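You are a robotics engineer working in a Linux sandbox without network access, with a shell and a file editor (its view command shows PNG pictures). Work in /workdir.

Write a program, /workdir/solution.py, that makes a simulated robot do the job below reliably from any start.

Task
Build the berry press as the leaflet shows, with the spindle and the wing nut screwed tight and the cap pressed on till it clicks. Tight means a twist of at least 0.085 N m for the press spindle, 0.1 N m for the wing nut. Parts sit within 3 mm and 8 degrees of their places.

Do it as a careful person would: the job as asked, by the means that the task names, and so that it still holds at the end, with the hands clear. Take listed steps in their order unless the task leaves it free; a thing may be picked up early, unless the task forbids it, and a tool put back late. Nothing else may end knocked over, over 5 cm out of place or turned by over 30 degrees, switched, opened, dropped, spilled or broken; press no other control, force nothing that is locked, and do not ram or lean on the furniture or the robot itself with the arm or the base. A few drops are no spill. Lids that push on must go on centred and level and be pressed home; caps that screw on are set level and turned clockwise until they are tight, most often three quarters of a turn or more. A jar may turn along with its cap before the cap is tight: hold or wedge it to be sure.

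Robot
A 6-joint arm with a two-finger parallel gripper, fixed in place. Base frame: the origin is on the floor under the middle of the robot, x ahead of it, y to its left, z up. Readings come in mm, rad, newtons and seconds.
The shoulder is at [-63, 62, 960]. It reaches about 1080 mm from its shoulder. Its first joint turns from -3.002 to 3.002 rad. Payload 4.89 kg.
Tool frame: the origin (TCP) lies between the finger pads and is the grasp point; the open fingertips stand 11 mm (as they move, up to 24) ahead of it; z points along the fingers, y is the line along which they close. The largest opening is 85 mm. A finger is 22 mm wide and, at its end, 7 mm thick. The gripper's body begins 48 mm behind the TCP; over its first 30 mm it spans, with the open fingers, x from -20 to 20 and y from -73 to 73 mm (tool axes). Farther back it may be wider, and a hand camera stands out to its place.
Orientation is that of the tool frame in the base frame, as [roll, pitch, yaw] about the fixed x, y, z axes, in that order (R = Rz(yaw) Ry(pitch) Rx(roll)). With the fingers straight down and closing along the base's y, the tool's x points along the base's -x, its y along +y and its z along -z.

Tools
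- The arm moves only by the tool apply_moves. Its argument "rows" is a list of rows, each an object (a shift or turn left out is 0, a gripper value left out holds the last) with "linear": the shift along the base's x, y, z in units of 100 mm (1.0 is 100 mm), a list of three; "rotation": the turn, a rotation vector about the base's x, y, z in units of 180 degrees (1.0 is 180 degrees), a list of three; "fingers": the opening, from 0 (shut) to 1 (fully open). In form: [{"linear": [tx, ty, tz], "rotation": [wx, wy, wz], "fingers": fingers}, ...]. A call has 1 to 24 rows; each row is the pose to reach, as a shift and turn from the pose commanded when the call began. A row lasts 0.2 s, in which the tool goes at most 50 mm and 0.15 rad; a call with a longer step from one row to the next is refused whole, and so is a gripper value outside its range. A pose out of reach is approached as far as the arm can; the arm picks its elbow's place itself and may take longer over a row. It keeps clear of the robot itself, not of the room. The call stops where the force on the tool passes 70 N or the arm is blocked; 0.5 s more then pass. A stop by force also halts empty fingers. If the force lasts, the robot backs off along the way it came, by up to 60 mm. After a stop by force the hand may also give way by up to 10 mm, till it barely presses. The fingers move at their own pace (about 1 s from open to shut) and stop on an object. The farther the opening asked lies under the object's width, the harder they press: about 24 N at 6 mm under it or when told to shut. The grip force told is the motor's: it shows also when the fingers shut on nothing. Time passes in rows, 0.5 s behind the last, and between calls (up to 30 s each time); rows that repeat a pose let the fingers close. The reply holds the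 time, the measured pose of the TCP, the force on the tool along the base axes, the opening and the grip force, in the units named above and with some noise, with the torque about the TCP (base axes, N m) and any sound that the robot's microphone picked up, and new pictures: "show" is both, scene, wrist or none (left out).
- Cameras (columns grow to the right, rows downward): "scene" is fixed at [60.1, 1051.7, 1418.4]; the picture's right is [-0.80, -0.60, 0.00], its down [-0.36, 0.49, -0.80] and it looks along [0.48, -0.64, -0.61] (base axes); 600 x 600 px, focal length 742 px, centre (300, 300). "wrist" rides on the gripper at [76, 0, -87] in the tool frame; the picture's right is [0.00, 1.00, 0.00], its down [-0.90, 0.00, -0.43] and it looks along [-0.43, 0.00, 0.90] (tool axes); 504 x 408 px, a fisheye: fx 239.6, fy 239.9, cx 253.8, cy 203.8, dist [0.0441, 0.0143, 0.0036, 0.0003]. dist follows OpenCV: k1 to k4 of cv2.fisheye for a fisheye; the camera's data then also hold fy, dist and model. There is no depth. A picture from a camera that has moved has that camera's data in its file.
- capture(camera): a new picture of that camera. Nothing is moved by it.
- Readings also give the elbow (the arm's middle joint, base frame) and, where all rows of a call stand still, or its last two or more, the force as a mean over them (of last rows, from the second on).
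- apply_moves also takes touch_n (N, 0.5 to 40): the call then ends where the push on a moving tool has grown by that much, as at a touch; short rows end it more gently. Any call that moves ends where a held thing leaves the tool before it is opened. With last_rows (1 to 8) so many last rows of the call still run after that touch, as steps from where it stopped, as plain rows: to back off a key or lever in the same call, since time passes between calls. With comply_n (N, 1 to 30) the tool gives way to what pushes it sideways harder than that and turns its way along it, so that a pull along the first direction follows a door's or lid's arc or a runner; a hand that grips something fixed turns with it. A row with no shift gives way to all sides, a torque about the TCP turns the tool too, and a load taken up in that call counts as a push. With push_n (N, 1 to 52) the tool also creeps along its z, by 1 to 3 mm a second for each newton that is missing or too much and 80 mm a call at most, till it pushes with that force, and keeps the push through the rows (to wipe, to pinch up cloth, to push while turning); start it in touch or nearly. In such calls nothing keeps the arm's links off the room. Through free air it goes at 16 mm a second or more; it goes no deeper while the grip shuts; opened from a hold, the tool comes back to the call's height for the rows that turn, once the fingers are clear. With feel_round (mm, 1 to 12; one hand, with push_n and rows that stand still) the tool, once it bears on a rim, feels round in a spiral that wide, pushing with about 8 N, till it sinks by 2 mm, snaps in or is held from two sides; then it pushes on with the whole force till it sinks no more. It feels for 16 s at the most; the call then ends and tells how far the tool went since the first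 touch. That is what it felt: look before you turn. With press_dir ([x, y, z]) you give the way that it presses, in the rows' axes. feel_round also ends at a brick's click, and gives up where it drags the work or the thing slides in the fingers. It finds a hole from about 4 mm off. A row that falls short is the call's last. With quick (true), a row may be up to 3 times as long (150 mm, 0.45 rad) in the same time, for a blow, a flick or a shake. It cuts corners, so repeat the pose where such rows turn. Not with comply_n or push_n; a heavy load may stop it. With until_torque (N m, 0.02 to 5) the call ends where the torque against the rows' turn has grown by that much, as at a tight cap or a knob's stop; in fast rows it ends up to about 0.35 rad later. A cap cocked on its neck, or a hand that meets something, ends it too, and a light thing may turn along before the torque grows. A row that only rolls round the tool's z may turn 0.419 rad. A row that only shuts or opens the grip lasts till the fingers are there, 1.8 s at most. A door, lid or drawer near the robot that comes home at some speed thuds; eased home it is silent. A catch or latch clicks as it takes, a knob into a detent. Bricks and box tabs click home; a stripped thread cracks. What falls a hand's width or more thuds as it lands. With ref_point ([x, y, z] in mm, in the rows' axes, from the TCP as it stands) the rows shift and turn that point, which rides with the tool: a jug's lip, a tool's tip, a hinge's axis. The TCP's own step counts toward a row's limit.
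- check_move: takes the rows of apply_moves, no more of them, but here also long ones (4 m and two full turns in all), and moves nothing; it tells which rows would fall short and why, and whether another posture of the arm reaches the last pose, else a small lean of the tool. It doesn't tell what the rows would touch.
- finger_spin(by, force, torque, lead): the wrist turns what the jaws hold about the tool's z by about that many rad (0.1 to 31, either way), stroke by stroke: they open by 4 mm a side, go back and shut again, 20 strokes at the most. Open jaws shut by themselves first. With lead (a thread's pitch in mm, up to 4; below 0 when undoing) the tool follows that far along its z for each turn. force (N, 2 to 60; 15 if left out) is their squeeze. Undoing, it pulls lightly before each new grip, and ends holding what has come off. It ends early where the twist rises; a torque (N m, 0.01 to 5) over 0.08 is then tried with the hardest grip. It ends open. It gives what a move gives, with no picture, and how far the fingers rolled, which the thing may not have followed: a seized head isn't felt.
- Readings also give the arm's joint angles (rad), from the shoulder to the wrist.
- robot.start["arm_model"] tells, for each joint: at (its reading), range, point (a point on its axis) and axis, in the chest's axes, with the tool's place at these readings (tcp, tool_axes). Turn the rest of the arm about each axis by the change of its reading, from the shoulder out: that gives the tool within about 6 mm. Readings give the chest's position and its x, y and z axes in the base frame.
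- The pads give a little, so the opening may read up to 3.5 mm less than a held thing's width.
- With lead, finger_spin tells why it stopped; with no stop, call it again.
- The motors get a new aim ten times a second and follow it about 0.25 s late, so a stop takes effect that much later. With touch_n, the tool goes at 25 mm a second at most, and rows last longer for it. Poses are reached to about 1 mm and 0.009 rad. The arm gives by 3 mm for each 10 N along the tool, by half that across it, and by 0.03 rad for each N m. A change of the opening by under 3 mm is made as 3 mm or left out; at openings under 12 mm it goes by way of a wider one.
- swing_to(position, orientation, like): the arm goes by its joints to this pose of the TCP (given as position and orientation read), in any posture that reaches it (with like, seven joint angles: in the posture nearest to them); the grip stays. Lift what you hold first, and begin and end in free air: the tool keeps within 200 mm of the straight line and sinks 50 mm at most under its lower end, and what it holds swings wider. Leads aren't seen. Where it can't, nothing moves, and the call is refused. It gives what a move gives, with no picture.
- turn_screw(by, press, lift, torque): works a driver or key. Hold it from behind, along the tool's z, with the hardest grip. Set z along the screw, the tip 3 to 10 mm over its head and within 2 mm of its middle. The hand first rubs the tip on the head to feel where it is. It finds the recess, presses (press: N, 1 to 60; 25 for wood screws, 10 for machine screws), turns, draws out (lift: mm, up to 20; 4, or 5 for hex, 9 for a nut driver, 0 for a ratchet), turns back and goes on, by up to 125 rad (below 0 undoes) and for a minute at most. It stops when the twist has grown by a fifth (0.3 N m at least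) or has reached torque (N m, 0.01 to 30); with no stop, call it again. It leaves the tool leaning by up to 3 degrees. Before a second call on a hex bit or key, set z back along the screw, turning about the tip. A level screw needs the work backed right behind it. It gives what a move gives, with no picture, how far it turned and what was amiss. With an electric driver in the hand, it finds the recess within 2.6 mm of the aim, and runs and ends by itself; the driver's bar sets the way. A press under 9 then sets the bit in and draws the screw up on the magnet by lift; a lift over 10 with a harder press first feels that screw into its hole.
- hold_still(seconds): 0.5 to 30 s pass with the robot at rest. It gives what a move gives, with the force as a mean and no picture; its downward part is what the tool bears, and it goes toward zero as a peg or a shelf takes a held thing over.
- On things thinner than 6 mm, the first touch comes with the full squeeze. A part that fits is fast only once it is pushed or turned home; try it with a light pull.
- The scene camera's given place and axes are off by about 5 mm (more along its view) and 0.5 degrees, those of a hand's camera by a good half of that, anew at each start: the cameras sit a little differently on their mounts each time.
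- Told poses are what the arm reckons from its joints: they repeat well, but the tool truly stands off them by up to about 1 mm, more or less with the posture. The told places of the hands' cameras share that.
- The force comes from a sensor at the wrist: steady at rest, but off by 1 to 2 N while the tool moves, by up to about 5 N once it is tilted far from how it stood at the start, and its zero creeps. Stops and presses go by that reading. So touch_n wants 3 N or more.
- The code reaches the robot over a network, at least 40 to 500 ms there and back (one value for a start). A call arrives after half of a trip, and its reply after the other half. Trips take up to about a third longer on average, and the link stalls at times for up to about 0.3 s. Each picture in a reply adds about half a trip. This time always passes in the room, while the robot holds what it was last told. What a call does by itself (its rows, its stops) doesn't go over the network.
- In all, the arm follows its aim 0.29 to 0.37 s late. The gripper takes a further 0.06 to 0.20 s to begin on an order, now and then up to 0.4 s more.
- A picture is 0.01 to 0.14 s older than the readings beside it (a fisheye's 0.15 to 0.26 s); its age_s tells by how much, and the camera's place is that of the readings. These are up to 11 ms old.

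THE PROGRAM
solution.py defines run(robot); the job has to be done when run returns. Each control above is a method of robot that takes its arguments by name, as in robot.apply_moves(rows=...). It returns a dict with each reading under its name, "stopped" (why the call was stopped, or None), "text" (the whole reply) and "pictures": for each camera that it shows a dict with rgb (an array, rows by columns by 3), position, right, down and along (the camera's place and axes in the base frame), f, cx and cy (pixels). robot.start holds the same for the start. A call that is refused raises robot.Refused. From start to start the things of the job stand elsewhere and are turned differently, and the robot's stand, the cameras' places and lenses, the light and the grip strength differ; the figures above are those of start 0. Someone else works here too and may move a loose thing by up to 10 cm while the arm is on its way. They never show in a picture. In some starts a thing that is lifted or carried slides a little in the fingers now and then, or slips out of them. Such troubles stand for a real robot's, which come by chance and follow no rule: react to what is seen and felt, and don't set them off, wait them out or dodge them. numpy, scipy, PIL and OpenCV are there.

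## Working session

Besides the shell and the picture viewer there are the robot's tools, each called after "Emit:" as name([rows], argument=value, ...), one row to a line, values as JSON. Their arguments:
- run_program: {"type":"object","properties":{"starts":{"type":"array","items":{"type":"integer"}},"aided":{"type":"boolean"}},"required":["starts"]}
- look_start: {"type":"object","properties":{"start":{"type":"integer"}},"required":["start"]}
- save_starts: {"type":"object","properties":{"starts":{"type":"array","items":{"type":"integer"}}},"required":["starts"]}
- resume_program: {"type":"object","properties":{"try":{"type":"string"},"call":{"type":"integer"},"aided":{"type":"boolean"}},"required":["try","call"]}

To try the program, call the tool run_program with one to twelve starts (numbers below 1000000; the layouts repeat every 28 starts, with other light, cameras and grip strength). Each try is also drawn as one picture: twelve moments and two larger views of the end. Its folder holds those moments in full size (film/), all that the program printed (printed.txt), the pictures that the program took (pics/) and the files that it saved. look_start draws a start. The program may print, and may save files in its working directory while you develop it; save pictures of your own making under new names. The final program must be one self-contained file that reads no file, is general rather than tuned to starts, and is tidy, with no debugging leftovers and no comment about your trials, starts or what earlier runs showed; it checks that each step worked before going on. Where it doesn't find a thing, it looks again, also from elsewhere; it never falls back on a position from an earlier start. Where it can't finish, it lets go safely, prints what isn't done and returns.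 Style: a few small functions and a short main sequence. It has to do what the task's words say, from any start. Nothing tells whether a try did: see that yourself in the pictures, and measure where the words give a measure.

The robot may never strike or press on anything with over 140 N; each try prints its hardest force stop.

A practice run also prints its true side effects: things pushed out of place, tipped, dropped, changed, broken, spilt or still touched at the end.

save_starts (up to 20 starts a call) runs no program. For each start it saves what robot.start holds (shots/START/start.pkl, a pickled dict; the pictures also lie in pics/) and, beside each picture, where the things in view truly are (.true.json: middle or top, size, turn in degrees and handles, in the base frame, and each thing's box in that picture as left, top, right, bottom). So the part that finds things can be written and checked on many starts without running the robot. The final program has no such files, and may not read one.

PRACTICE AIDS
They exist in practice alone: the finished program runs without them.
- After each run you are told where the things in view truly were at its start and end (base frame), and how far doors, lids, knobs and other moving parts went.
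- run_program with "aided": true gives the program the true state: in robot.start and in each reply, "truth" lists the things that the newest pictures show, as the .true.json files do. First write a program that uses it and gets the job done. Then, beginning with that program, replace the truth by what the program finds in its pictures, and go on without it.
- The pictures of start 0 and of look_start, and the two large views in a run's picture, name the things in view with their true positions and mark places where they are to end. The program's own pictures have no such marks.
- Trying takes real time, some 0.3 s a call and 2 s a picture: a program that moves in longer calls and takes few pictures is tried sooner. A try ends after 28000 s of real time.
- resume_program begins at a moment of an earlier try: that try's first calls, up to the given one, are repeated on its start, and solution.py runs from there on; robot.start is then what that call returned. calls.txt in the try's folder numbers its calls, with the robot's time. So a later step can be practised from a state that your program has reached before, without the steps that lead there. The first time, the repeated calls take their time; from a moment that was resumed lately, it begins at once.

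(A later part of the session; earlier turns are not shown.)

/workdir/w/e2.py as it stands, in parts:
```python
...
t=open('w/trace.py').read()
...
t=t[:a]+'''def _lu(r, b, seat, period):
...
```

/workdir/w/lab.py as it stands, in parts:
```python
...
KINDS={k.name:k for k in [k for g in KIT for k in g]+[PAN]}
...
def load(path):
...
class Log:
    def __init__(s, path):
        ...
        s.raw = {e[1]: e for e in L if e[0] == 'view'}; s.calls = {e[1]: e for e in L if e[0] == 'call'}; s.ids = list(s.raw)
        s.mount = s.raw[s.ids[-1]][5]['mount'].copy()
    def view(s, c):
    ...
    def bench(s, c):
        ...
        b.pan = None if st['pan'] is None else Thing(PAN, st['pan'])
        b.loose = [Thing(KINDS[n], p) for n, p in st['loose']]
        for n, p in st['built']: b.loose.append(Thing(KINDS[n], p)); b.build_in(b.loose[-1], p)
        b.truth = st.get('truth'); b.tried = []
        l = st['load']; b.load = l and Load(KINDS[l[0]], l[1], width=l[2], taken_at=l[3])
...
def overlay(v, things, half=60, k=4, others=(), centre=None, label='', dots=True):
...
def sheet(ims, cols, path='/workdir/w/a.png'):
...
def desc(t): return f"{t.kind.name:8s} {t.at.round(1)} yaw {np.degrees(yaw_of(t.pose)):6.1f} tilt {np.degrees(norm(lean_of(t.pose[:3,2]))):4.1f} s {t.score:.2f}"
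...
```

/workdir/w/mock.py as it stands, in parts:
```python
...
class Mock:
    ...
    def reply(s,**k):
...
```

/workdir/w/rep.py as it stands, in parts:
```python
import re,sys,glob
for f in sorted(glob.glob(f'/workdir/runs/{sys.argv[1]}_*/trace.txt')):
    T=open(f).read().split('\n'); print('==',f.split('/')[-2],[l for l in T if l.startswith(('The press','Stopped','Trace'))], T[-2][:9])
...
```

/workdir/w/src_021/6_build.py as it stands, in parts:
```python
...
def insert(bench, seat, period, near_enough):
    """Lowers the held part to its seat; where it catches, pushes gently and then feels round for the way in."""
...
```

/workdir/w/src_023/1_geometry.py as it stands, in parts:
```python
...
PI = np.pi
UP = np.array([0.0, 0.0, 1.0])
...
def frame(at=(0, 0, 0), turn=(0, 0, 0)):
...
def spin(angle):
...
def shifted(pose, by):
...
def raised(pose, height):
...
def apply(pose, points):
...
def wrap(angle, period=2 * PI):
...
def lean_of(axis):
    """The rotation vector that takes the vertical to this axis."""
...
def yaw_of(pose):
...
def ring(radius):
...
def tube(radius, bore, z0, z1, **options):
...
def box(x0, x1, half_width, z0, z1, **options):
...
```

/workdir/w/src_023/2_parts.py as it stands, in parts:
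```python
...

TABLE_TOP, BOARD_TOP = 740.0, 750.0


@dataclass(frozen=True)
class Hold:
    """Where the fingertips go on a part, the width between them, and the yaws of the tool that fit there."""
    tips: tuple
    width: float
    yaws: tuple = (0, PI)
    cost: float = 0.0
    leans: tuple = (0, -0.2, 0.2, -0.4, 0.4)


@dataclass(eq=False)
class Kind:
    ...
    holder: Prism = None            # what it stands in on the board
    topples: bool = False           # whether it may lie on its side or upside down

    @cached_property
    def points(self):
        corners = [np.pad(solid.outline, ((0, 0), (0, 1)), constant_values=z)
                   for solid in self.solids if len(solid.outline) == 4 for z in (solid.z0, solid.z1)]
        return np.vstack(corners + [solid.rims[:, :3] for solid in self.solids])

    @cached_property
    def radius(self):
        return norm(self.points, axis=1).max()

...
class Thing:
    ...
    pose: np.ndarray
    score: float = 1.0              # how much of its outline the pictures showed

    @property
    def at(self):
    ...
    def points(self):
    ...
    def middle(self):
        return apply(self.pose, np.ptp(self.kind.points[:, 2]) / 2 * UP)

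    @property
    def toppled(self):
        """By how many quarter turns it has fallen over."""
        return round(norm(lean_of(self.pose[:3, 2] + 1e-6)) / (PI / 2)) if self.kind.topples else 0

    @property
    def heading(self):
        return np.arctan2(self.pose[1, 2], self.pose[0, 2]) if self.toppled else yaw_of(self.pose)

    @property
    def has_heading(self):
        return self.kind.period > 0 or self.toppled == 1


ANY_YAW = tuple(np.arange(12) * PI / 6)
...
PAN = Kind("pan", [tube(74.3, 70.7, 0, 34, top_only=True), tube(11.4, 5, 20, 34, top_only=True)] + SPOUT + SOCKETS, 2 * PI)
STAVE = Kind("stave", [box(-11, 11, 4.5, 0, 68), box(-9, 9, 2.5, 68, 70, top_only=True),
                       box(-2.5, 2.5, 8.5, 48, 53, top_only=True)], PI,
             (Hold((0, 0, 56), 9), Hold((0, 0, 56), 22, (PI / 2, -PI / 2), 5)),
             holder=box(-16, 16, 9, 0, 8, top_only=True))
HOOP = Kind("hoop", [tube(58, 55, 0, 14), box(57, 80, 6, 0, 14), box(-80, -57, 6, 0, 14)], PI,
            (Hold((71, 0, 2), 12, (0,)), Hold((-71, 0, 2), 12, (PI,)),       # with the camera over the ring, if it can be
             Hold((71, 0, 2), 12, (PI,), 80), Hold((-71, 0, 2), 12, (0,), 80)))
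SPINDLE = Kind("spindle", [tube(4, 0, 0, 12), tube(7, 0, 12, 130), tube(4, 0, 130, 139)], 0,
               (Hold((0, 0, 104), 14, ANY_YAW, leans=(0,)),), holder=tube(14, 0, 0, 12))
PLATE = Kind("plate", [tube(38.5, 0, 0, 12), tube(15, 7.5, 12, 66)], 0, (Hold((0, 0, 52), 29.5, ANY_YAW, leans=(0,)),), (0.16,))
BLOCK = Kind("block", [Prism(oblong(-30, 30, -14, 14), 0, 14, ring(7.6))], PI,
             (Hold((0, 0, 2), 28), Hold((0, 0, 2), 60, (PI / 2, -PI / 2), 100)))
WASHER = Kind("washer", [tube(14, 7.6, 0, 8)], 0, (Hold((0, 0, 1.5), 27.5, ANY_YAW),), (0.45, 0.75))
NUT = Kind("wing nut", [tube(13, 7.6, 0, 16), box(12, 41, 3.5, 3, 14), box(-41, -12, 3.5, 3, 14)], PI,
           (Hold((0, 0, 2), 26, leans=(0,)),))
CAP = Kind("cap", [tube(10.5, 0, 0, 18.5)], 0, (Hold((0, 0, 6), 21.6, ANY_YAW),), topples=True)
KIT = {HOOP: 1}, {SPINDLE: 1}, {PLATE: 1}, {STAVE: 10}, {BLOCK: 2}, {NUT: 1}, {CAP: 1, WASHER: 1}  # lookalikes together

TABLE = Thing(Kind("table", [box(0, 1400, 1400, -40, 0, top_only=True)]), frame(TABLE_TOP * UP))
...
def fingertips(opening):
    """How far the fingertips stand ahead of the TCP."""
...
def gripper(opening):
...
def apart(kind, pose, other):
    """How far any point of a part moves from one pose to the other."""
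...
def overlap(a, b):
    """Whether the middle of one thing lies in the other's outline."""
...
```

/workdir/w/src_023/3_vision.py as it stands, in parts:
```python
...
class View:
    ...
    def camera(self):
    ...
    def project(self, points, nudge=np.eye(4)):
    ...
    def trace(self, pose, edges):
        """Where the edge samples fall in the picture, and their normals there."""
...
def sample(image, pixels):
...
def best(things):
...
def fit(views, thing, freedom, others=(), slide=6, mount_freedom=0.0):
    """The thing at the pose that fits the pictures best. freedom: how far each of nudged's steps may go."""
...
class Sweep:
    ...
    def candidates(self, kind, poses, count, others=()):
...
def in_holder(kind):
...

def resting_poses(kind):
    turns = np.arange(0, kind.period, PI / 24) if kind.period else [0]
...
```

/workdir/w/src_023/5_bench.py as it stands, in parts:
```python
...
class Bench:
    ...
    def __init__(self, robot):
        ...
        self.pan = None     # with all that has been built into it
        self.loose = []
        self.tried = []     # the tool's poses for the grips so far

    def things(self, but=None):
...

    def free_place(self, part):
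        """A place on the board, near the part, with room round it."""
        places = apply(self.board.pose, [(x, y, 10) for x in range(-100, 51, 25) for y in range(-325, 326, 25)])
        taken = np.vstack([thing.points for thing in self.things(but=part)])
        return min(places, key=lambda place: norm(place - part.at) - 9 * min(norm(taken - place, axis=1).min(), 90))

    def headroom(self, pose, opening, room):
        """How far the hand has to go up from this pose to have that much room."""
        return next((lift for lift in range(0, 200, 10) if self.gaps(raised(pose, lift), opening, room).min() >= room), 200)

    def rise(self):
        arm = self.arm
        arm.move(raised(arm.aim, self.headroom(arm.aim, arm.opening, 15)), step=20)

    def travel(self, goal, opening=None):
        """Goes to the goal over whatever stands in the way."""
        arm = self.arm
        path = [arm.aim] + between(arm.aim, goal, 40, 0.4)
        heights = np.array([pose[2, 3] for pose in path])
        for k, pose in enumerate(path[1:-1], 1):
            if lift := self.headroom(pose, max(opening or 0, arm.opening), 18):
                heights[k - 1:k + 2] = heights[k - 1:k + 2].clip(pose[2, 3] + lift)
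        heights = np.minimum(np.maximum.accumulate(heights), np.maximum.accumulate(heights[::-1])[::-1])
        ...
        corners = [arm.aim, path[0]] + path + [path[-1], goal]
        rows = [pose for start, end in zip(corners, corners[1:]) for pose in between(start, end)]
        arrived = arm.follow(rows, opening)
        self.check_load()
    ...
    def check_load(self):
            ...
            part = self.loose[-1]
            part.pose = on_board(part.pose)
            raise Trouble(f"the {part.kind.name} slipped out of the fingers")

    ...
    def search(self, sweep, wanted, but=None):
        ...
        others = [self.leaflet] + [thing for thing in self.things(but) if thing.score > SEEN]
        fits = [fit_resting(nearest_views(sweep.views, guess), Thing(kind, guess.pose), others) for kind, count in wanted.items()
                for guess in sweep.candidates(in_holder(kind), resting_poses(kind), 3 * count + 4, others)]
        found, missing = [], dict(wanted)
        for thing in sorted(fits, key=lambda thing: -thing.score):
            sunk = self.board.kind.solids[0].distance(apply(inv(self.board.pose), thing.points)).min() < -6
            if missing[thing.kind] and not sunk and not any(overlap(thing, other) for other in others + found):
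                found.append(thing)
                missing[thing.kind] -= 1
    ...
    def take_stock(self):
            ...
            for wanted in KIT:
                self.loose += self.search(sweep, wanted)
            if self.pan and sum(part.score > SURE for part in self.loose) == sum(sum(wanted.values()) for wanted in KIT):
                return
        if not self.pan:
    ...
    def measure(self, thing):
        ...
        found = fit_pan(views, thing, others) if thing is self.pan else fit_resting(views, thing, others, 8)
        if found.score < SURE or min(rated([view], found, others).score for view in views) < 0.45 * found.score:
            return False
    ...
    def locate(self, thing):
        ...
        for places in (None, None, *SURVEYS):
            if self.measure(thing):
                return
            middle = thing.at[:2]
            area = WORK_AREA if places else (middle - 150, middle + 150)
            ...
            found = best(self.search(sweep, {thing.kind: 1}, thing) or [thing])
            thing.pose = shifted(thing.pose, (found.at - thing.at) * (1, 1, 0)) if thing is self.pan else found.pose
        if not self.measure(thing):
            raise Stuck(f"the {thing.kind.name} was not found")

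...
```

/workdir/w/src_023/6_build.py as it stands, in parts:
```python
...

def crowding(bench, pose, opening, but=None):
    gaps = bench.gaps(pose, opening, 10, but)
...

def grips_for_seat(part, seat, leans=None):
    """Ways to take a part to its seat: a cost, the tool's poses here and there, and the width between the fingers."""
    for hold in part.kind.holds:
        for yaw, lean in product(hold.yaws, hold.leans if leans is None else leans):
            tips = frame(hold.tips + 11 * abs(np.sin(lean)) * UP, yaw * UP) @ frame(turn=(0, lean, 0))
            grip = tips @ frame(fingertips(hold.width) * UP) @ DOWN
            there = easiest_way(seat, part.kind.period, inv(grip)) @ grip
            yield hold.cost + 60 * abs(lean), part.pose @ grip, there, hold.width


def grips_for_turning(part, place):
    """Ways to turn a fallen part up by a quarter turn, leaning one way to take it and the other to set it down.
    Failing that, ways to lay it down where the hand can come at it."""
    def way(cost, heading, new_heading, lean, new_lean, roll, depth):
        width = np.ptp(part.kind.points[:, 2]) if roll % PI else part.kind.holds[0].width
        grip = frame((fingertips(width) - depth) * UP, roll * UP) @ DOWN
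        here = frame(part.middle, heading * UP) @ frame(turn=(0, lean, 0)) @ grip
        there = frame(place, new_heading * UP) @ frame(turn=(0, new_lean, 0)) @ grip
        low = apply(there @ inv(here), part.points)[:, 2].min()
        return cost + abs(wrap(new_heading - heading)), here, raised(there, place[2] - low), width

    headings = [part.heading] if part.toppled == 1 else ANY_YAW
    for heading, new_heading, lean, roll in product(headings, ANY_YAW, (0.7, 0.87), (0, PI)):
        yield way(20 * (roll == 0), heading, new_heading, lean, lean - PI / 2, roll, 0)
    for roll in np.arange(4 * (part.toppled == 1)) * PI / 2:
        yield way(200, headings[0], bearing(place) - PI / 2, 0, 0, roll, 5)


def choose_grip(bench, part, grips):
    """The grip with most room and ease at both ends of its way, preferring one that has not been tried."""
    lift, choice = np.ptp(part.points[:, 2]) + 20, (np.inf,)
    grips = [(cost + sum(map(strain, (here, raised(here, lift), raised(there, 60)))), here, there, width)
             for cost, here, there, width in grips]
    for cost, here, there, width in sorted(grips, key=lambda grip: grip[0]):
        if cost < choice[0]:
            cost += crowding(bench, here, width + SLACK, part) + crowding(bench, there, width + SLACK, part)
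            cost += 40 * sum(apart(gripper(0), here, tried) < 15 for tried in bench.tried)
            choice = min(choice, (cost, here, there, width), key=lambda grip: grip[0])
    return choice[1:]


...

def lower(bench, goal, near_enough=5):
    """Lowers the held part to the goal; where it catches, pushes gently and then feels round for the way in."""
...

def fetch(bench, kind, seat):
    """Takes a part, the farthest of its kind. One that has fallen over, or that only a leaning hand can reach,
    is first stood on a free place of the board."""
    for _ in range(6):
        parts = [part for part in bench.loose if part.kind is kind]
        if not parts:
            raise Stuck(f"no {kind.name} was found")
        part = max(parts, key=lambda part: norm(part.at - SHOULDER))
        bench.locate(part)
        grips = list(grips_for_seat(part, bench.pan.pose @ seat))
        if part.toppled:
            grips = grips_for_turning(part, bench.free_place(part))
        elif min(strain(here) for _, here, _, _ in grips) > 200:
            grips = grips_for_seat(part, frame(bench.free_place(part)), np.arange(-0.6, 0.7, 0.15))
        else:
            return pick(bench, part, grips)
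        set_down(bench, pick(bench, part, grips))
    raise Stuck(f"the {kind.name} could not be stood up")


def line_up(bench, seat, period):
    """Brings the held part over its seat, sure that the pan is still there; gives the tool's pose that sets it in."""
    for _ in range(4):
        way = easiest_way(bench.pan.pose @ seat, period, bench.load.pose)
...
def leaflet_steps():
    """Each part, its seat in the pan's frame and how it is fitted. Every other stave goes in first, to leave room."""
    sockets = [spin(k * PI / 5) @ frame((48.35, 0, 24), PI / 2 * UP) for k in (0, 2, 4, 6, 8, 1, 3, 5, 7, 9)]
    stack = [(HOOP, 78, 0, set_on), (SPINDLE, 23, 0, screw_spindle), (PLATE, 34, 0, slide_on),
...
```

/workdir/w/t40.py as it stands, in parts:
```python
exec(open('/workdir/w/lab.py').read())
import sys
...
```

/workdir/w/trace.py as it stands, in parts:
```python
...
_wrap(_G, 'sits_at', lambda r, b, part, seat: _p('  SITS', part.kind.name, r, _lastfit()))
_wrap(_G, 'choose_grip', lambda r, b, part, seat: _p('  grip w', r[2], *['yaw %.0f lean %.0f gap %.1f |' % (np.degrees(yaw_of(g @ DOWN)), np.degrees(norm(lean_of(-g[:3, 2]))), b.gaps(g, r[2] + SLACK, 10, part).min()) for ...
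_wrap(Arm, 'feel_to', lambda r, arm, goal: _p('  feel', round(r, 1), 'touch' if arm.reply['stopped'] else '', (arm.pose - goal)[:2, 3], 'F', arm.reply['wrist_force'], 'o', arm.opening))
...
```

```bash
cd /workdir; cat > w/e1.py <<'E'
from sub import sub
sub('/workdir/src/2_parts.py',
('''    topples: bool = False           # whether it may lie on its side or upside down
''','''    rests: tuple = (0,)             # tilts about its y at which it can rest: upright, on its side, upside down
    waist: float = 0.0              # the height at which it is taken to be turned up
'''),
('''    @cached_property
    def radius(self):
        return norm(self.points, axis=1).max()
''','''    @cached_property
    def radius(self):
        return norm(self.points, axis=1).max()

    @cached_property
    def height(self):
        return self.points[:, 2].max()
'''),
('''    score: float = 1.0              # how much of its outline the pictures showed
''','''    score: float = 1.0              # how much of its outline the pictures showed; 0 once its place is in doubt
'''),
('''        return apply(self.pose, np.ptp(self.kind.points[:, 2]) / 2 * UP)

    @property
    def toppled(self):
        """By how many quarter turns it has fallen over."""
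        return round(norm(lean_of(self.pose[:3, 2] + 1e-6)) / (PI / 2)) if self.kind.topples else 0

    @property
    def heading(self):
        return np.arctan2(self.pose[1, 2], self.pose[0, 2]) if self.toppled else yaw_of(self.pose)

    @property
    def has_heading(self):
        return self.kind.period > 0 or self.toppled == 1
''','''        return apply(self.pose, self.kind.height / 2 * UP)

    @property
    def bottom(self):
        return self.points[:, 2].min()

    @property
    def tilt(self):
        return min(self.kind.rests, key=lambda rest: abs(rest - np.arccos(self.pose[2, 2].clip(-1, 1))))

    @property
    def lies(self):
        return 0 < self.tilt < PI

    @property
    def heading(self):
        x, y = self.pose[:2, 2] if self.lies else (self.pose[1, 1], -self.pose[0, 1])
        return np.arctan2(y, x)

    @property
    def has_heading(self):
        return self.kind.period > 0 or self.lies
'''),
('''STAVE = Kind("stave", [box(-11, 11, 4.5, 0, 68), box(-9, 9, 2.5, 68, 70, top_only=True),
                       box(-2.5, 2.5, 8.5, 48, 53, top_only=True)], PI,
             (Hold((0, 0, 56), 9), Hold((0, 0, 56), 22, (PI / 2, -PI / 2), 5)),
             holder=box(-16, 16, 9, 0, 8, top_only=True))''',
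'''STAVE = Kind("stave", [box(-4.5, 4.5, 11, 0, 68), box(-2.5, 2.5, 9, 68, 70, top_only=True),
                       box(-8.5, 8.5, 2.5, 48, 53, top_only=True)], PI,
             (Hold((0, 0, 56), 22, cost=5), Hold((0, 0, 56), 9, (PI / 2, -PI / 2))),
             holder=box(-9, 9, 16, 0, 8, top_only=True), rests=(0, 1.49), waist=54)'''),
('''NUT = Kind("wing nut", [tube(13, 7.6, 0, 16), box(12, 41, 3.5, 3, 14), box(-41, -12, 3.5, 3, 14)], PI,
           (Hold((0, 0, 2), 26, leans=(0,)),))
CAP = Kind("cap", [tube(10.5, 0, 0, 18.5)], 0, (Hold((0, 0, 6), 21.6, ANY_YAW),), topples=True)
KIT = {HOOP: 1}, {SPINDLE: 1}, {PLATE: 1}, {STAVE: 10}, {BLOCK: 2}, {NUT: 1}, {CAP: 1, WASHER: 1}  # lookalikes together
''','''NUT = Kind("wing nut", [tube(13, 7.6, 0, 16), box(12, 41, 3.5, 4, 15), box(-41, -12, 3.5, 4, 15)], PI,
           tuple(Hold((0, 0, z), 26, cost=cost, leans=(0,)) for z, cost in ((2, 0), (5, 30), (11.5, AWKWARD))),
           rests=(0, PI), waist=6)
CAP = Kind("cap", [tube(10.5, 0, 0, 18.5)], 0, (Hold((0, 0, 6), 21.6, ANY_YAW),), rests=(0, PI / 2, PI), waist=9.25)
KIT = {HOOP: 1}, {SPINDLE: 1}, {PLATE: 1}, {STAVE: 10}, {BLOCK: 2}, {NUT: 1, CAP: 1, WASHER: 1}     # lookalikes together
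'''),
('''TABLE_TOP, BOARD_TOP = 740.0, 750.0
''','''TABLE_TOP, BOARD_TOP = 740.0, 750.0
AWKWARD = 200       # the cost from which a grip only serves to move a part to a better place
'''))

s=open('/workdir/src/3_vision.py').read()
s=s[:s.index('def resting_poses(kind):')]+'''def resting(kind, heading, tilt, top):
    """The pose in which a part rests on a level top."""
    pose = spin(heading) @ frame(turn=(0, tilt, 0))
    return raised(pose, top - Thing(kind, pose).bottom)


def resting_poses(kind, tilt=0):
    """Poses that stand for all the ways in which a part may rest at this tilt, whichever end is which."""
    headings = np.arange(0, PI if tilt else kind.period or 0.1, PI / 24 if kind.period else PI / 12)
    tops = [BOARD_TOP] if kind.holder or kind.name == PAN.name else [TABLE_TOP + 5] if tilt else [TABLE_TOP, BOARD_TOP]
    leaning = [spin(turn) @ frame((0, 0, TABLE_TOP + 6), (lean, 0, 0)) for lean in kind.leans for turn in np.arange(8) * PI / 4]
    return [resting(kind, heading, tilt, top) for top in tops for heading in headings] + leaning


def moved_to(thing, pose):
    """The thing at this pose, but with its middle where it was."""
    return Thing(thing.kind, shifted(pose, thing.middle - Thing(thing.kind, pose).middle))


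def settled(thing):
    """The thing resting flat on the table or the board."""
    level = moved_to(thing, resting(thing.kind, thing.heading, thing.tilt, 0))
    return Thing(thing.kind, raised(level.pose, min(TABLE_TOP - level.bottom, BOARD_TOP - level.bottom, key=abs)))


def end_for_end(thing):
    return Thing(thing.kind, thing.pose @ frame(thing.kind.height * UP, (PI, 0, 0)), thing.score)


def tell_ends(views, cap):
    """The cap with its ends the right way round: the open one has a dark middle."""
    def facing(view, way):
        ray = way.at - view.camera[:3, 3]
        return ray @ way.pose[:3, 2] / norm(ray)

    view, way = max(product(views, (cap, end_for_end(cap))), key=lambda pair: facing(*pair))
    middle, face = (np.median(sample(view.image, view.project(apply(way.pose, np.insert(ring(radius), 2, 0, 1)))[None]))
                    for radius in (2, 7.5))
    return way if middle < 0.75 * face else end_for_end(way)


def fit_resting(views, guess, others, slide=3):
    """The part near the guess: flat on the table or the board, unless it fits clearly better tilted."""
    def fit_flat(start, slide=slide):
        return fit(views, start, (5, 5, 0.3, 0, 0, 8 * start.has_heading), others, slide)

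    def fit_free(start):
        return fit(views, start, (5, 5, 4, 12, 12, 8 * start.has_heading), others, slide)

    def flat_or_tilted(*starts):
        free = best(map(fit_free, starts))
        flat = fit_flat(settled(free), 2)
        return flat if flat.score > 0.85 * free.score else free

    kind, level = guess.kind, frame(guess.at, guess.heading * UP)
    if guess.bottom > BOARD_TOP + 15:
        return fit_free(guess)
    if kind.holder and not guess.lies:
        found = fit_flat(Thing(in_holder(kind), raised(level, BOARD_TOP - level[2, 3])))
        return Thing(kind, found.pose, found.score)
    if kind is CAP:
        ways = resting_poses(kind)[:1] + resting_poses(kind, PI / 2)[::2]
        return tell_ends(views, flat_or_tilted(best(fit_flat(settled(moved_to(guess, way))) for way in ways)))
    found = flat_or_tilted(guess, *(Thing(kind, level @ spin(k * PI / 2) @ frame((0, 0, TABLE_TOP + 6 - level[2, 3]), (lean, 0, 0)))
                                    for lean in kind.leans for k in range(4)))
    return best([found, flat_or_tilted(end_for_end(found))]) if len(kind.rests) > 1 else found
'''
open('/workdir/src/3_vision.py','w').write(s)

sub('/workdir/src/5_bench.py',
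('''        self.loose = []
        self.tried''','''        self.loose = []
        self.holders = []   # the parts with holders, as they stood at first
        self.tried'''),
('''    def free_place(self, part):
        """A place on the board, near the part, with room round it."""
        places = apply(self.board.pose, [(x, y, 10) for x in range(-100, 51, 25) for y in range(-325, 326, 25)])
        taken = np.vstack([thing.points for thing in self.things(but=part)])
        return min(places, key=lambda place: norm(place - part.at) - 9 * min(norm(taken - place, axis=1).min(), 90))
''','''    def free_place(self, part):
        """A place on the board, near the part, with room round it."""
        places = apply(self.board.pose, [(x, y, 10) for x in range(-100, 51, 25) for y in range(-325, 326, 25)])
        taken = np.vstack([thing.points for thing in self.things(but=part) + self.holders])
        return min(places, key=lambda place: norm(place - part.at) - 9 * min(norm(taken - place, axis=1).min(), 90))

    def standing_places(self, part):
        """Poses at which a part can be stood: in an empty holder if it needs one, else on a free place."""
        empty = [holder.pose for holder in self.holders if holder.kind is part.kind
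                 and not any(overlap(holder, thing) for thing in self.things(but=part))]
        if empty:
            return [pose @ spin(turn) for pose in empty for turn in (0, PI)]
        return [frame(self.free_place(part), yaw * UP) for yaw in ANY_YAW]

    def is_sunk(self, thing):
        """Whether a fit has put a thing into the table or the board."""
        foot = (*thing.middle[:2], thing.bottom + 3)
        return any(top.kind.solids[0].distance(apply(inv(top.pose), [foot])) < -2 for top in (TABLE, self.board))
'''),
('''        """Goes to the goal over whatever stands in the way."""
        arm = self.arm
        path = [arm.aim] + between(arm.aim, goal, 40, 0.4)
        heights = np.array([pose[2, 3] for pose in path])
        for k, pose in enumerate(path[1:-1], 1):
            if lift := self.headroom(pose, max(opening or 0, arm.opening), 18):
''','''        """Goes to the goal over whatever stands in the way. A load is carried low and gently."""
        arm = self.arm
        path = [arm.aim] + between(arm.aim, goal, 40, 0.4)
        if self.load:
            path[1:-1] = [raised(pose, min(arm.aim[2, 3], goal[2, 3]) - pose[2, 3]) for pose in path[1:-1]]
        heights = np.array([pose[2, 3] for pose in path])
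        for k, pose in enumerate(path[1:-1], 1):
            if lift := self.headroom(pose, max(opening or 0, arm.opening), 18):
'''),
('''for pose in between(start, end)]
''','''for pose in between(start, end, 20 if self.load else 45)]
'''),
('''            part.pose = on_board(part.pose)
            raise Trouble''','''            part.pose, part.score = on_board(part.pose), 0
            raise Trouble'''),
('''        fits = [fit_resting(nearest_views(sweep.views, guess), Thing(kind, guess.pose), others) for kind, count in wanted.items()
                for guess in sweep.candidates(in_holder(kind), resting_poses(kind), 3 * count + 4, others)]
        found, missing = [], dict(wanted)
        for thing in sorted(fits, key=lambda thing: -thing.score):
            sunk = self.board.kind.solids[0].distance(apply(inv(self.board.pose), thing.points)).min() < -6
            if missing[thing.kind] and not sunk and not any(overlap(thing, other) for other in others + found):
''','''        ways = [(kind, tilt) for kind in wanted for tilt in kind.rests if tilt < PI and (but or not (tilt and kind.holder))]
        guesses = [Thing(kind, guess.pose) for kind, tilt in ways for guess in sweep.candidates(
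            kind if tilt else in_holder(kind), resting_poses(kind, tilt), 3 * wanted[kind] + 4, others)]
        fits = [fit_resting(nearest_views(sweep.views, guess), guess, others) for guess in guesses]
        found, missing = [], dict(wanted)
        for thing in sorted(fits, key=lambda thing: -thing.score):
            if missing[thing.kind] and not self.is_sunk(thing) and not any(overlap(thing, other) for other in others + found):
'''),
('''                self.loose += self.search(sweep, wanted)
''','''                self.loose += self.search(sweep, wanted)
            self.holders = [Thing(part.kind, part.pose) for part in self.loose if part.kind.holder]
'''),
('''        if found.score < SURE or min(''','''        if found.score < SURE or self.is_sunk(found) or min('''),
('''            if self.measure(thing):
                return
            middle''','''            if thing.score > 0 and self.measure(thing):
                return
            middle'''),
('''            thing.pose = shifted(thing.pose, (found.at - thing.at) * (1, 1, 0)) if thing is self.pan else found.pose
''','''            thing.pose = shifted(thing.pose, (found.at - thing.at) * (1, 1, 0)) if thing is self.pan else found.pose
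            thing.score = found.score
'''))

s=open('/workdir/src/6_build.py').read()
a,b=s.index('def grips_for_seat'),s.index('def lower(')
s=s[:a]+'''def grips_for_seat(part, seat, leans=None):
    """Ways to take an upright part to a seat."""
    for hold in part.kind.holds:
        for yaw, lean in product(hold.yaws, hold.leans if leans is None else leans):
            tips = frame(hold.tips + 11 * abs(np.sin(lean)) * UP, yaw * UP) @ frame(turn=(0, lean, 0))
            grip = tips @ frame(fingertips(hold.width) * UP) @ DOWN
            there = easiest_way(seat, part.kind.period, inv(grip)) @ grip
            yield Grip(part.pose @ grip, there, hold.width, hold.cost + 60 * abs(lean))


def grip_that_turns(part, tips, lean, place, turn, width, cost):
    """A grip with the fingertips at a pose, leaning along its x, that sets the part down turned back by so much."""
    tips = raised(tips, max(part.bottom + 1.5 + 11 * abs(np.sin(lean)) - tips[2, 3], 0))
    here = tips @ frame(turn=(0, lean, 0)) @ frame(fingertips(width) * UP) @ DOWN
    turned = frame(turn=(0, -turn, 0)) @ inv(tips)
    after = Thing(part.kind, turned @ part.pose)
    there = place @ shifted(turned, (*-after.middle[:2], -after.bottom)) @ here
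    return [Grip(here @ spin(roll), there @ spin(roll), width, cost + 20 * (lean * np.cos(roll) > 0.6)) for roll in (0, PI)]


def grips_for_turning(bench, part):
    """Ways to turn a fallen part toward upright, leaning one way to take it and the other to set it down;
    the wing nut is set on a wing, past its balance. Failing that, ways to lay it where the hand can come at it."""
    kind, width = part.kind, part.kind.holds[0].width
    turn = min(part.tilt - kind.rests[kind.rests.index(part.tilt) - 1], 2.0)
    headings = part.heading + np.array([0] if part.lies else kind.holds[0].yaws)
    for heading, place, lean in product(headings, bench.standing_places(part), (0.7, 0.87)):
        tips = frame(apply(part.pose, kind.waist * UP), heading * UP)
        yield from grip_that_turns(part, tips, lean, place, turn, width, abs(wrap(yaw_of(place) - heading)))
    place = bench.free_place(part)
    for across, lean in product((0, PI / 2) if part.lies else (0,), np.arange(-0.6, 0.7, 0.3)):
        tips = frame(part.middle - 5 * UP, (part.heading + across) * UP)
        yield from grip_that_turns(part, tips, lean, frame(place, (bearing(place) - PI / 2 + across) * UP), 0,
                                   kind.height if across else width, AWKWARD + 60 * abs(lean))


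def choose_grip(bench, part, grips):
    """The grip with most room and ease at both ends of its way, preferring one that has not been tried."""
    lift, least, choice = np.ptp(part.points[:, 2]) + 20, np.inf, None
    costs = [(grip.cost + sum(map(strain, (grip.here, raised(grip.here, lift), raised(grip.there, 60)))), grip) for grip in grips]
    for cost, grip in sorted(costs, key=lambda pair: pair[0]):
        if cost < least:
            cost += sum(crowding(bench, pose, grip.width + SLACK, part) for pose in (grip.here, grip.there))
            cost += 40 * sum(apart(gripper(0), grip.here, tried) < 15 for tried in bench.tried)
            least, choice = (cost, grip) if cost < least else (least, choice)
    return choice


def pick(bench, part, grip):
    arm, name, width = bench.arm, part.kind.name, grip.width
    bench.tried.append(grip.here)
    above = grip.here @ frame((apply(inv(grip.here), part.points)[:, 2].min() - fingertips(width) - 12) * UP)
    bench.travel(above, width + SLACK)
    if not bench.has_stayed(part, arm.view()):
        raise Trouble(f"the {name} has moved")
    short = arm.feel_to(grip.here)
    if arm.reply["stopped"]:
        arm.move(raised(arm.pose, 1.5))
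    if short < 3:
        arm.set_fingers(0)
    if short >= 3 or abs(arm.opening - width) > 3:
        part.score = 0
        raise Trouble(f"the fingers missed the {name}")
    in_hand = frame((inv(arm.pose) @ grip.here)[:3, 3] * (1, 0, 1)) @ inv(grip.here) @ part.pose
    if not part.has_heading:
        in_hand = in_hand @ spin(np.arctan2(-in_hand[1, 0], in_hand[1, 1]))
    bench.loose.remove(part)
    bench.load = Load(part.kind, in_hand, width=width, taken_at=arm.pose)
    arm.move(raised(grip.here, 20), step=10)
    bench.check_load()


'''+s[b:]
a,b=s.index('def fetch('),s.index('def line_up(')
s=s[:a]+'''def fetch(bench, kind, seat):
    """Takes a part: of those that stand, the farthest. One that has fallen over or is awkward to take
    is first stood on a free place."""
    for _ in range(7):
        parts = [part for part in bench.loose if part.kind is kind]
        if not parts:
            raise Stuck(f"no {kind.name} was found")
        part = max(parts, key=lambda part: (part.score == 0, not part.tilt, norm(part.at - SHOULDER)))
        bench.locate(part)
        if part.tilt and not all(other.tilt for other in parts):
            continue
        grip = choose_grip(bench, part, grips_for_turning(bench, part) if part.tilt else grips_for_seat(part, bench.pan.pose @ seat))
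        if not part.tilt:
            if kind.holder or grip.cost + strain(grip.here) + crowding(bench, grip.here, grip.width + SLACK, part) < AWKWARD:
                return pick(bench, part, grip)
            grip = choose_grip(bench, part, grips_for_seat(part, frame(bench.free_place(part)), np.arange(-0.6, 0.7, 0.15)))
        pick(bench, part, grip)
        set_down(bench, grip.there)
        bench.loose[-1].score = 0
    raise Stuck(f"the {kind.name} could not be stood up")


'''+s[b:]
s=s.replace('''def crowding(''','''@dataclass
class Grip:
    """The tool's poses that take a part and set it down, and the width between the fingers."""
    here: np.ndarray
    there: np.ndarray
    width: float
    cost: float


def crowding(''')
s=s.replace("frame((48.35, 0, 24), PI / 2 * UP)","frame((48.35, 0, 24))")
open('/workdir/src/6_build.py','w').write(s)
sub('/workdir/w/trace.py',("_p('  grip w', r[2], *['yaw %.0f lean %.0f gap %.1f |' % (np.degrees(yaw_of(g @ DOWN)), np.degrees(norm(lean_of(-g[:3, 2]))), b.gaps(g, r[2] + SLACK, 10, part).min()) for g in r[:2]])",
"_p('  grip w', r.width, *['yaw %.0f lean %.0f gap %.1f |' % (np.degrees(yaw_of(g @ DOWN)), np.degrees(norm(lean_of(-g[:3, 2]))), b.gaps(g, r.width + SLACK, 10, part).min()) for g in (r.here, r.there)], 'cost %.0f %.0f %.0f' % (r.cost, strain(r.here), crowding(b, r.here, r.width + SLACK, part)))"))
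sub('/workdir/w/lab.py',("b.tried = []","b.tried = []; b.holders = []"),
("s.mount = s.raw","s.old = int(path[:3]) <= 23; s.mount = s.raw"),
("b.loose = [Thing(KINDS[n], p) for n, p in st['loose']]","fix = lambda n, p: p @ spin(PI / 2) if s.old and n == 'stave' else p\n        b.loose = [Thing(KINDS[n], fix(n, p)) for n, p in st['loose']]"),
("for n, p in st['built']: b.loose","for n, p in st['built']: p = fix(n, p); b.loose"))
E
cd w; python3 e1.py; cd ..; ./mk.sh
cat > w/t1.py <<'E'
from lab import *
import glob,os,re
for r in sorted(glob.glob('/workdir/runs/02[0-3]_*')):
    L=Log(os.path.basename(r)); f=r+'/trace.txt' if os.path.exists(r+'/trace.txt') else r+'/printed.txt'
    cs=[int(m.group(1)) for m in re.finditer(r'c(\d+)\] measure True [\d. ]*wing nut', open(f).read())]
    for c in cs[:3 if '52' in r else 1]:
        if c not in L.ids: continue
        i=L.ids.index(c); vs=[L.view(k) for k in L.ids[i-1:i+1]]
        b=L.bench(c); nut=[t for t in b.loose if t.kind is NUT][0]
        f=fit_resting(vs,nut,b.things(nut),8); g=fit(vs,end_for_end(f),(5,5,4,12,12,8),(),8); h=fit(vs,f,(5,5,4,12,12,8),(),8)
        print(r[-11:], desc(f), 'free %.2f flipped %.2f'%(h.score,g.score), b.is_sunk(f))
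E
cd w; python3 t1.py
```

```text
1283 solution.py
020_start10 wing nut [387.1 153.2 749.9] yaw   78.8 tilt  0.0 s 0.50 free 0.50 flipped 0.41 False
020_start11 wing nut [390.  287.2 750. ] yaw   -4.7 tilt  0.0 s 0.52 free 0.52 flipped 0.39 False
020_start19 wing nut [424.  287.7 749.8] yaw   92.1 tilt  0.0 s 0.52 free 0.53 flipped 0.44 False
020_start20 wing nut [456.6 112.9 739.9] yaw  151.9 tilt  0.0 s 0.55 free 0.55 flipped 0.47 False
/020_start4 wing nut [459.1 229.9 749.9] yaw  100.5 tilt  0.0 s 0.55 free 0.53 flipped 0.46 False
021_start15 wing nut [430.9 184.3 749.8] yaw   90.1 tilt  0.0 s 0.53 free 0.55 flipped 0.43 False
021_start21 wing nut [332.8 236.  749.9] yaw   -4.4 tilt  0.0 s 0.51 free 0.50 flipped 0.40 False
021_start22 wing nut [307.1 139.1 746.4] yaw  108.9 tilt 14.7 s 0.53 free 0.53 flipped 0.41 False
021_start26 wing nut [353.9 133.8 743.2] yaw  143.8 tilt 12.0 s 0.51 free 0.51 flipped 0.44 False
/021_start3 wing nut [359.2 237.  749.8] yaw   85.0 tilt  0.0 s 0.52 free 0.53 flipped 0.41 False
/021_start8 wing nut [380.8 235.3 749.9] yaw   90.1 tilt  0.0 s 0.55 free 0.55 flipped 0.42 False
/022_start2 wing nut [432.8 244.6 749.9] yaw  167.8 tilt  0.0 s 0.53 free 0.53 flipped 0.45 False
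022_start22 wing nut [306.8 139.  746.3] yaw  108.7 tilt 14.2 s 0.52 free 0.52 flipped 0.42 False
022_start23 wing nut [336.   58.5 750.1] yaw  120.9 tilt  0.0 s 0.53 free 0.54 flipped 0.43 False
023_start29 wing nut [461.6 178.9 741.4] yaw  150.6 tilt 10.0 s 0.52 free 0.51 flipped 0.45 False
023_start33 wing nut [388.4  67.7 749.9] yaw   78.6 tilt  0.0 s 0.49 free 0.49 flipped 0.43 False
023_start34 wing nut [480.6 235.7 749.9] yaw   89.7 tilt  0.0 s 0.52 free 0.52 flipped 0.45 False
023_start35 wing nut [332.1 242.4 749.8] yaw   83.7 tilt  0.0 s 0.49 free 0.51 flipped 0.40 False
023_start37 wing nut [467.2 175.8 741.9] yaw   62.3 tilt  9.3 s 0.52 free 0.52 flipped 0.40 False
023_start40 wing nut [480.  186.1 749.9] yaw   90.1 tilt  0.0 s 0.52 free 0.53 flipped 0.45 False
023_start41 wing nut [383.1 218.1 749.9] yaw   35.2 tilt  0.0 s 0.50 free 0.49 flipped 0.45 False
023_start42 wing nut [333.  175.5 740. ] yaw   24.8 tilt  0.0 s 0.50 free 0.50 flipped 0.43 False
023_start44 wing nut [464.7 140.  749.8] yaw   90.1 tilt  0.0 s 0.53 free 0.54 flipped 0.46 False
023_start45 wing nut [566.5  20.6 740. ] yaw  143.4 tilt  0.0 s 0.52 free 0.52 flipped 0.46 False
023_start52 wing nut [483.  121.1 755.9] yaw   -0.0 tilt  0.0 s 0.50 free 0.50 flipped 0.41 False
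023_start52 wing nut [482.9 122.2 755.8] yaw   -0.0 tilt  0.0 s 0.49 free 0.48 flipped 0.42 False
023_start52 wing nut [483.4 123.  755.9] yaw   -0.0 tilt  0.0 s 0.51 free 0.50 flipped 0.42 False
023_start53 wing nut [338.1 282.3 750. ] yaw    7.0 tilt  0.0 s 0.53 free 0.54 flipped 0.47 False
```

```bash
cd /workdir; cat > w/e1.py <<'E'
s=open('/workdir/src/3_vision.py').read()
a=s.index('    def flat_or_tilted')
s=s[:a]+'''    kind, level = guess.kind, frame(guess.at, guess.heading * UP)
    if guess.bottom > BOARD_TOP + 15:
        return fit_free(guess)
    if kind.holder and not guess.lies:
        found = fit_flat(Thing(in_holder(kind), raised(level, BOARD_TOP - level[2, 3])))
        return Thing(kind, found.pose, found.score)
    if kind is CAP:
        ways = resting_poses(kind)[:1] + resting_poses(kind, PI / 2)[::2]
        guess = best(fit_flat(settled(moved_to(guess, way))) for way in ways)
    leaning = [Thing(kind, level @ spin(k * PI / 2) @ frame((0, 0, TABLE_TOP + 6 - level[2, 3]), (lean, 0, 0)))
               for lean in kind.leans for k in range(4)]
    free = best(map(fit_free, [guess] + leaning))
    if len(kind.rests) > 1:
        free = best([free, fit_free(end_for_end(free))])
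    flat = fit_flat(settled(free), 2)
    found = flat if flat.score > 0.85 * free.score else free
    return tell_ends(views, found) if kind is CAP else found
'''
open('/workdir/src/3_vision.py','w').write(s)
E
python3 w/e1.py
cat > w/inv.py <<'E'
exec(open('/workdir/w/lab.py').read())
def survey_of(s):
    if '_' in s:
        L=Log(s); V=[L.view(c) for c in L.ids[:11]]; b=L.bench(L.ids[17]); return V,b.pan.pose
    V,L,mount=load(f'runs/016_start{s}'); mount[:],pan=pickle.load(open(f'w/cal{s}.pkl','rb')); return [V[f's{k}'] for k in range(11)],pan
for s in sys.argv[1:]:
    V,pan=survey_of(s); sw=Sweep(V,*WORK_AREA); b=Bench.__new__(Bench); b.find_board(sw)
    b.pan=Thing(PAN,pan); b.loose=[]; t0=time.time()
    for g in KIT: b.loose+=b.search(sw,g)
    st=[t.score for t in b.loose if t.kind is STAVE]
    print(s,round(time.time()-t0),f'st {len(st)} {min(st):.2f} oth {min(t.score for t in b.loose if t.kind is not STAVE):.2f} |',' '.join(f'{x.kind.name[:3]} {x.at[0]:.0f},{x.at[1]:.0f},{x.at[2]:.0f}/{np.degrees(np.arccos(x.pose[2,2].clip(-1,1))):.0f}:{x.score:.2f}' for x in b.loose[-3:]),flush=True)
E
R=$(ls runs | grep -E "^02[0-3]_"); echo $R | tr ' ' '\n' | OMP_NUM_THREADS=1 timeout 570 xargs -P2 -n14 python3 w/inv.py
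```

```text
020_start10 23 st 10 0.25 oth 0.42 | cap 410,2,759/180:0.59 was 624,58,750/0:0.48 win 388,153,750/0:0.43
022_start23 24 st 10 0.24 oth 0.46 | cap 372,141,750/0:0.66 was 422,-19,740/0:0.52 win 335,58,747/2:0.51
020_start11 25 st 10 0.25 oth 0.28 | cap 526,77,740/0:0.69 win 390,287,750/0:0.51 was 422,146,750/0:0.28
023_start29 25 st 10 0.03 oth 0.44 | cap 343,354,750/0:0.63 was 350,299,750/0:0.60 win 461,179,741/9:0.53
020_start19 25 st 10 0.24 oth 0.40 | was 467,201,746/34:0.45 win 424,287,766/180:0.42 cap 397,210,750/0:0.40
023_start33 25 st 10 0.23 oth 0.39 | cap 620,11,740/0:0.68 was 500,165,750/0:0.62 win 388,68,766/180:0.39
020_start20 26 st 10 0.31 oth 0.40 | was 400,266,750/0:0.55 cap 369,141,750/90:0.55 win 456,112,756/180:0.40
023_start34 25 st 10 0.26 oth 0.40 | cap 476,155,750/0:0.59 was 578,77,738/11:0.47 win 481,236,750/0:0.45
020_start22 25 st 10 0.24 oth 0.37 | was 424,95,740/0:0.60 cap 364,82,750/90:0.50 win 306,139,745/10:0.48
020_start4 24 st 10 0.28 oth 0.43 | cap 550,196,750/0:0.64 win 459,231,766/180:0.49 was 617,97,740/0:0.45
021_start15 22 st 10 0.25 oth 0.36 | cap 414,29,740/0:0.71 win 430,184,750/0:0.52 was 380,243,749/43:0.36
021_start21 23 st 10 0.29 oth 0.44 | cap 422,131,740/0:0.71 win 333,236,750/0:0.51 was 557,145,746/27:0.44
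021_start22 28 st 10 0.23 oth 0.37 | was 424,95,740/0:0.61 cap 364,82,750/90:0.48 win 306,138,744/10:0.47
021_start26 28 st 10 0.29 oth 0.36 | was 400,265,750/0:0.59 win 353,134,743/11:0.48 cap 434,106,759/180:0.42
021_start3 25 st 10 0.10 oth 0.43 | cap 433,132,740/0:0.73 win 359,237,766/180:0.52 was 526,194,746/26:0.43
021_start8 25 st 10 0.28 oth 0.36 | cap 451,195,750/0:0.69 win 381,235,750/0:0.39 was 557,147,745/28:0.36
022_start2 24 st 10 0.23 oth 0.43 | cap 493,154,750/0:0.64 was 435,296,750/0:0.61 win 432,244,766/180:0.43
022_start22 23 st 10 0.24 oth 0.40 | was 424,95,740/0:0.60 cap 364,82,750/90:0.52 win 306,139,745/11:0.48Traceback (most recent call last):
  File "/workdir/w/inv.py", line 7, in <module>
    V,pan=survey_of(s); sw=Sweep(V,*WORK_AREA); b=Bench.__new__(Bench); b.find_board(sw)
          ~~~~~~~~~^^^
  File "/workdir/w/inv.py", line 4, in survey_of
    L=Log(s); V=[L.view(c) for c in L.ids[:11]]; b=L.bench(L.ids[17]); return V,b.pan.pose
                                                                                ^^^^^^^^^^
AttributeError: 'NoneType' object has no attribute 'pose'
```

```bash
cd /workdir; grep -h "stock" runs/02[0-3]_*/{trace,printed}.txt 2>/dev/null | cut -c1-190 | awk '{print $1,$2,$3,$(NF-12),$(NF-11),$(NF-10)}' >/dev/null; for r in runs/02[0-3]_*; do echo "$(basename $r) $(cat $r/trace.txt $r/printed.txt 2>/dev/null | grep -m1 ' stock ' | sed 's/stock board.*| pan/pan/' | cut -c1-130) $(cat $r/trace.txt $r/printed.txt 2>/dev/null | grep -m1 ' staves ' | awk '{print $(NF-1),$NF}')"; done
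```

```text
020_start10 [  53.4 c32] pan [564.9 419.3 749.9] yaw -89.7 tilt 0.0 s 0.57 mount [-1.4  0.2 -5.7] [-0.2  0.1 -0.1] 0.25 0.24
020_start11 [  58.9 c32] pan [564.6 520.5 750. ] yaw -90.1 tilt 0.0 s 0.53 mount [ 1.   0.3 -1.8] [-0.   0.3  0.6] 0.25 0.25
020_start19 [  51.2 c32] pan [482.8 565.3 749.7] yaw 137.5 tilt 0.0 s 0.57 mount [-2.3  2.8  2.7] [ 0.2  0.6 -0.1] 0.26 0.23
020_start20 [  57.2 c33] pan [316.1 535.9 749.7] yaw 52.8 tilt 0.0 s 0.57 mount [-0.1 -0.7 -2.7] [-0.4  0.3 -0.1] 0.30 0.29
020_start22 [  57.8 c33] pan [359.7 552.5 750.1] yaw 13.0 tilt 0.0 s 0.56 mount [-1.3 -0.1  6.1] [-0.4  0.5 -0.4] 0.26 0.24
020_start4 [  61.2 c32] pan [654.  557.5 750. ] yaw -90.5 tilt 0.0 s 0.46 mount [-0.9 -1.3  8.2] [0.2 0.4 0.6] 0.28 0.28
021_start15 [  59.0 c34] pan [541.7 485.1 749.8] yaw -0.3 tilt 0.0 s 0.61 mount [-2.7 -1.1  8.3] [-0.1 -0.2  0.2] 0.26 0.26
021_start21 [  60.1 c32] pan [528.4 566.  750.1] yaw -83.7 tilt 0.0 s 0.60 mount [3.1 2.2 3. ] [-0.   0.2  0.2] 0.31 0.30
021_start22 [  58.5 c33] pan [359.7 552.5 750.1] yaw 13.1 tilt 0.0 s 0.56 mount [-1.1 -0.   6.1] [-0.4  0.5 -0.6] 0.24 0.23
021_start26 [  67.5 c33] pan [314.3 556.1 749.7] yaw 80.7 tilt 0.0 s 0.55 mount [ 2.   0.5 -5.3] [-0.2  0.2  0.3] 0.30 0.29
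021_start3 [ 135.9 c57] pan [543.9 615.1 749.5] yaw -90.3 tilt 0.0 s 0.57 mount [ 1.9  0.7 -4.2] [-0.  -0.1  0.4] 0.27 0.26
021_start8 [  53.0 c32] pan [532.6 538.1 749.9] yaw -171.8 tilt 0.0 s 0.60 mount [-0.6 -0.2 -2.8] [-0.   0.3 -0.1] 0.29 0.27
022_start2 [  56.1 c32] pan [547.5 535.4 749.7] yaw -59.7 tilt 0.0 s 0.53 mount [ 3.4 -1.9 -2.1] [-0.1  0.3  0.1] 0.24 0.23
022_start22 [  58.1 c33] pan [359.8 552.5 750.1] yaw 13.0 tilt 0.0 s 0.52 mount [-1.2 -0.   6.1] [-0.4  0.4 -0.4] 0.26 0.24
022_start23 [  63.6 c32] pan [388.  426.7 749.8] yaw -141.6 tilt 0.0 s 0.51 mount [-1.7 -1.  -2.8] [ 0.4 -0.3  0. ] 0.26 0.24
023_start29 [ 147.1 c58] pan [394.8 597.3 749.8] yaw -72.2 tilt 0.0 s 0.58 mount [-1.2  0.8 -0.3] [0.4 0.  0.3] 0.30 0.27
023_start33 [  59.0 c32] pan [517.8 419.8 749.6] yaw -13.0 tilt 0.0 s 0.47 mount [ 1.6 -0.1 -0.4] [-0.1  0.1  0.4] 0.24 0.23
023_start34 [  58.1 c32] pan [538.  543.6 749.9] yaw -63.6 tilt 0.0 s 0.56 mount [-0.3 -1.3  3.1] [-0.5  0.2  0.1] 0.26 0.25
023_start35 [ 147.1 c68] pan [536.2 499.8 750. ] yaw -8.8 tilt 0.0 s 0.55 mount [-0.4  2.6  1. ] [0.1 0.1 0.2] 0.29 0.28
023_start37 [ 130.9 c58] pan [382.8 589.5 749.6] yaw 101.8 tilt 0.0 s 0.50 mount [ 0.5  0.5 -2.7] [ 0.2 -0.4  0.2] 0.26 0.23
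023_start40 [  64.5 c34] pan [614.4 471.  749.8] yaw -90.0 tilt 0.0 s 0.50 mount [ 1.  -0.5  1.5] [0.2 0.3 0. ] 0.24 0.22
023_start41 [  58.5 c32] pan [563.7 571.3 749.9] yaw -3.4 tilt 0.0 s 0.55 mount [ 0.9 -0.  -2.1] [-0.5 -0.2 -0.3] 0.28 0.26
023_start42 [ 132.8 c57] pan [431.7 585.5 749.9] yaw 42.5 tilt 0.0 s 0.54 mount [ 2.4 -1.6  9.1] [0.4 0.4 0.3] 0.29 0.26
023_start44 [  59.7 c33] pan [495.3 465.8 749.5] yaw -89.4 tilt 0.0 s 0.55 mount [ 2.9  2.8 -0.1] [-0.   0.2  0.4] 0.26 0.26
023_start45 [  59.2 c32] pan [648.7 416.4 749.9] yaw -96.4 tilt 0.0 s 0.44 mount [-1.2  2.   3.3] [ 0.1  0.4 -0.4] 0.21 0.21
023_start52 [  58.1 c33] pan [473.7 532.  750. ] yaw -173.3 tilt 0.0 s 0.56 mount [-1.4  4.1 -1.2] [-0.5  0.2 -0.2] 0.28 0.27
023_start53 [  55.8 c33] pan [469.6 510.  749.7] yaw -160.7 tilt 0.0 s 0.55 mount [-2.8  0.6  5. ] [-0.1 -0.1 -0.3] 0.28 0.27
```

```bash
cd /workdir; cat > w/t1.py <<'E'
from lab import *
L=Log('023_start35'); print(L.ids[:34]); L.mount=np.eye(4)
V=[L.view(c) for c in L.ids[:11]]; sw=Sweep(V,*WORK_AREA); b=Bench.__new__(Bench); b.find_board(sw); print(desc(b.board))
cs=sw.candidates(PAN, resting_poses(PAN), 4, [b.leaflet])
for c in cs: print(desc(c))
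P=[L.view(c) for c in L.ids[11:16]]
p=calibrate(P,cs[0]); print(desc(p), L.mount[:3,3])
sheet([overlay(v,[p],half=250,k=1,centre=(252,204)) for v in P],3)
E
cd w; python3 t1.py
```

```text
[2, 4, 6, 8, 10, 12, 14, 16, 18, 20, 22, 24, 26, 28, 30, 32, 35, 37, 39, 41, 43, 45, 47, 49, 51, 53, 55, 57, 60, 62, 64, 66, 68, 71]
board    [474.4 467.5 740. ] yaw   -0.2 tilt  0.0 s 0.39
pan      [536. 500. 730.] yaw   30.0 tilt  0.0 s 0.33
pan      [530. 516. 730.] yaw -135.0 tilt  0.0 s 0.24
pan      [520. 492. 730.] yaw  -60.0 tilt  0.0 s 0.22
pan      [518. 504. 730.] yaw  -30.0 tilt  0.0 s 0.21
pan      [536.3 501.  730.2] yaw   -8.8 tilt  0.0 s 0.45 [ 0.19 -6.9  19.21]
```

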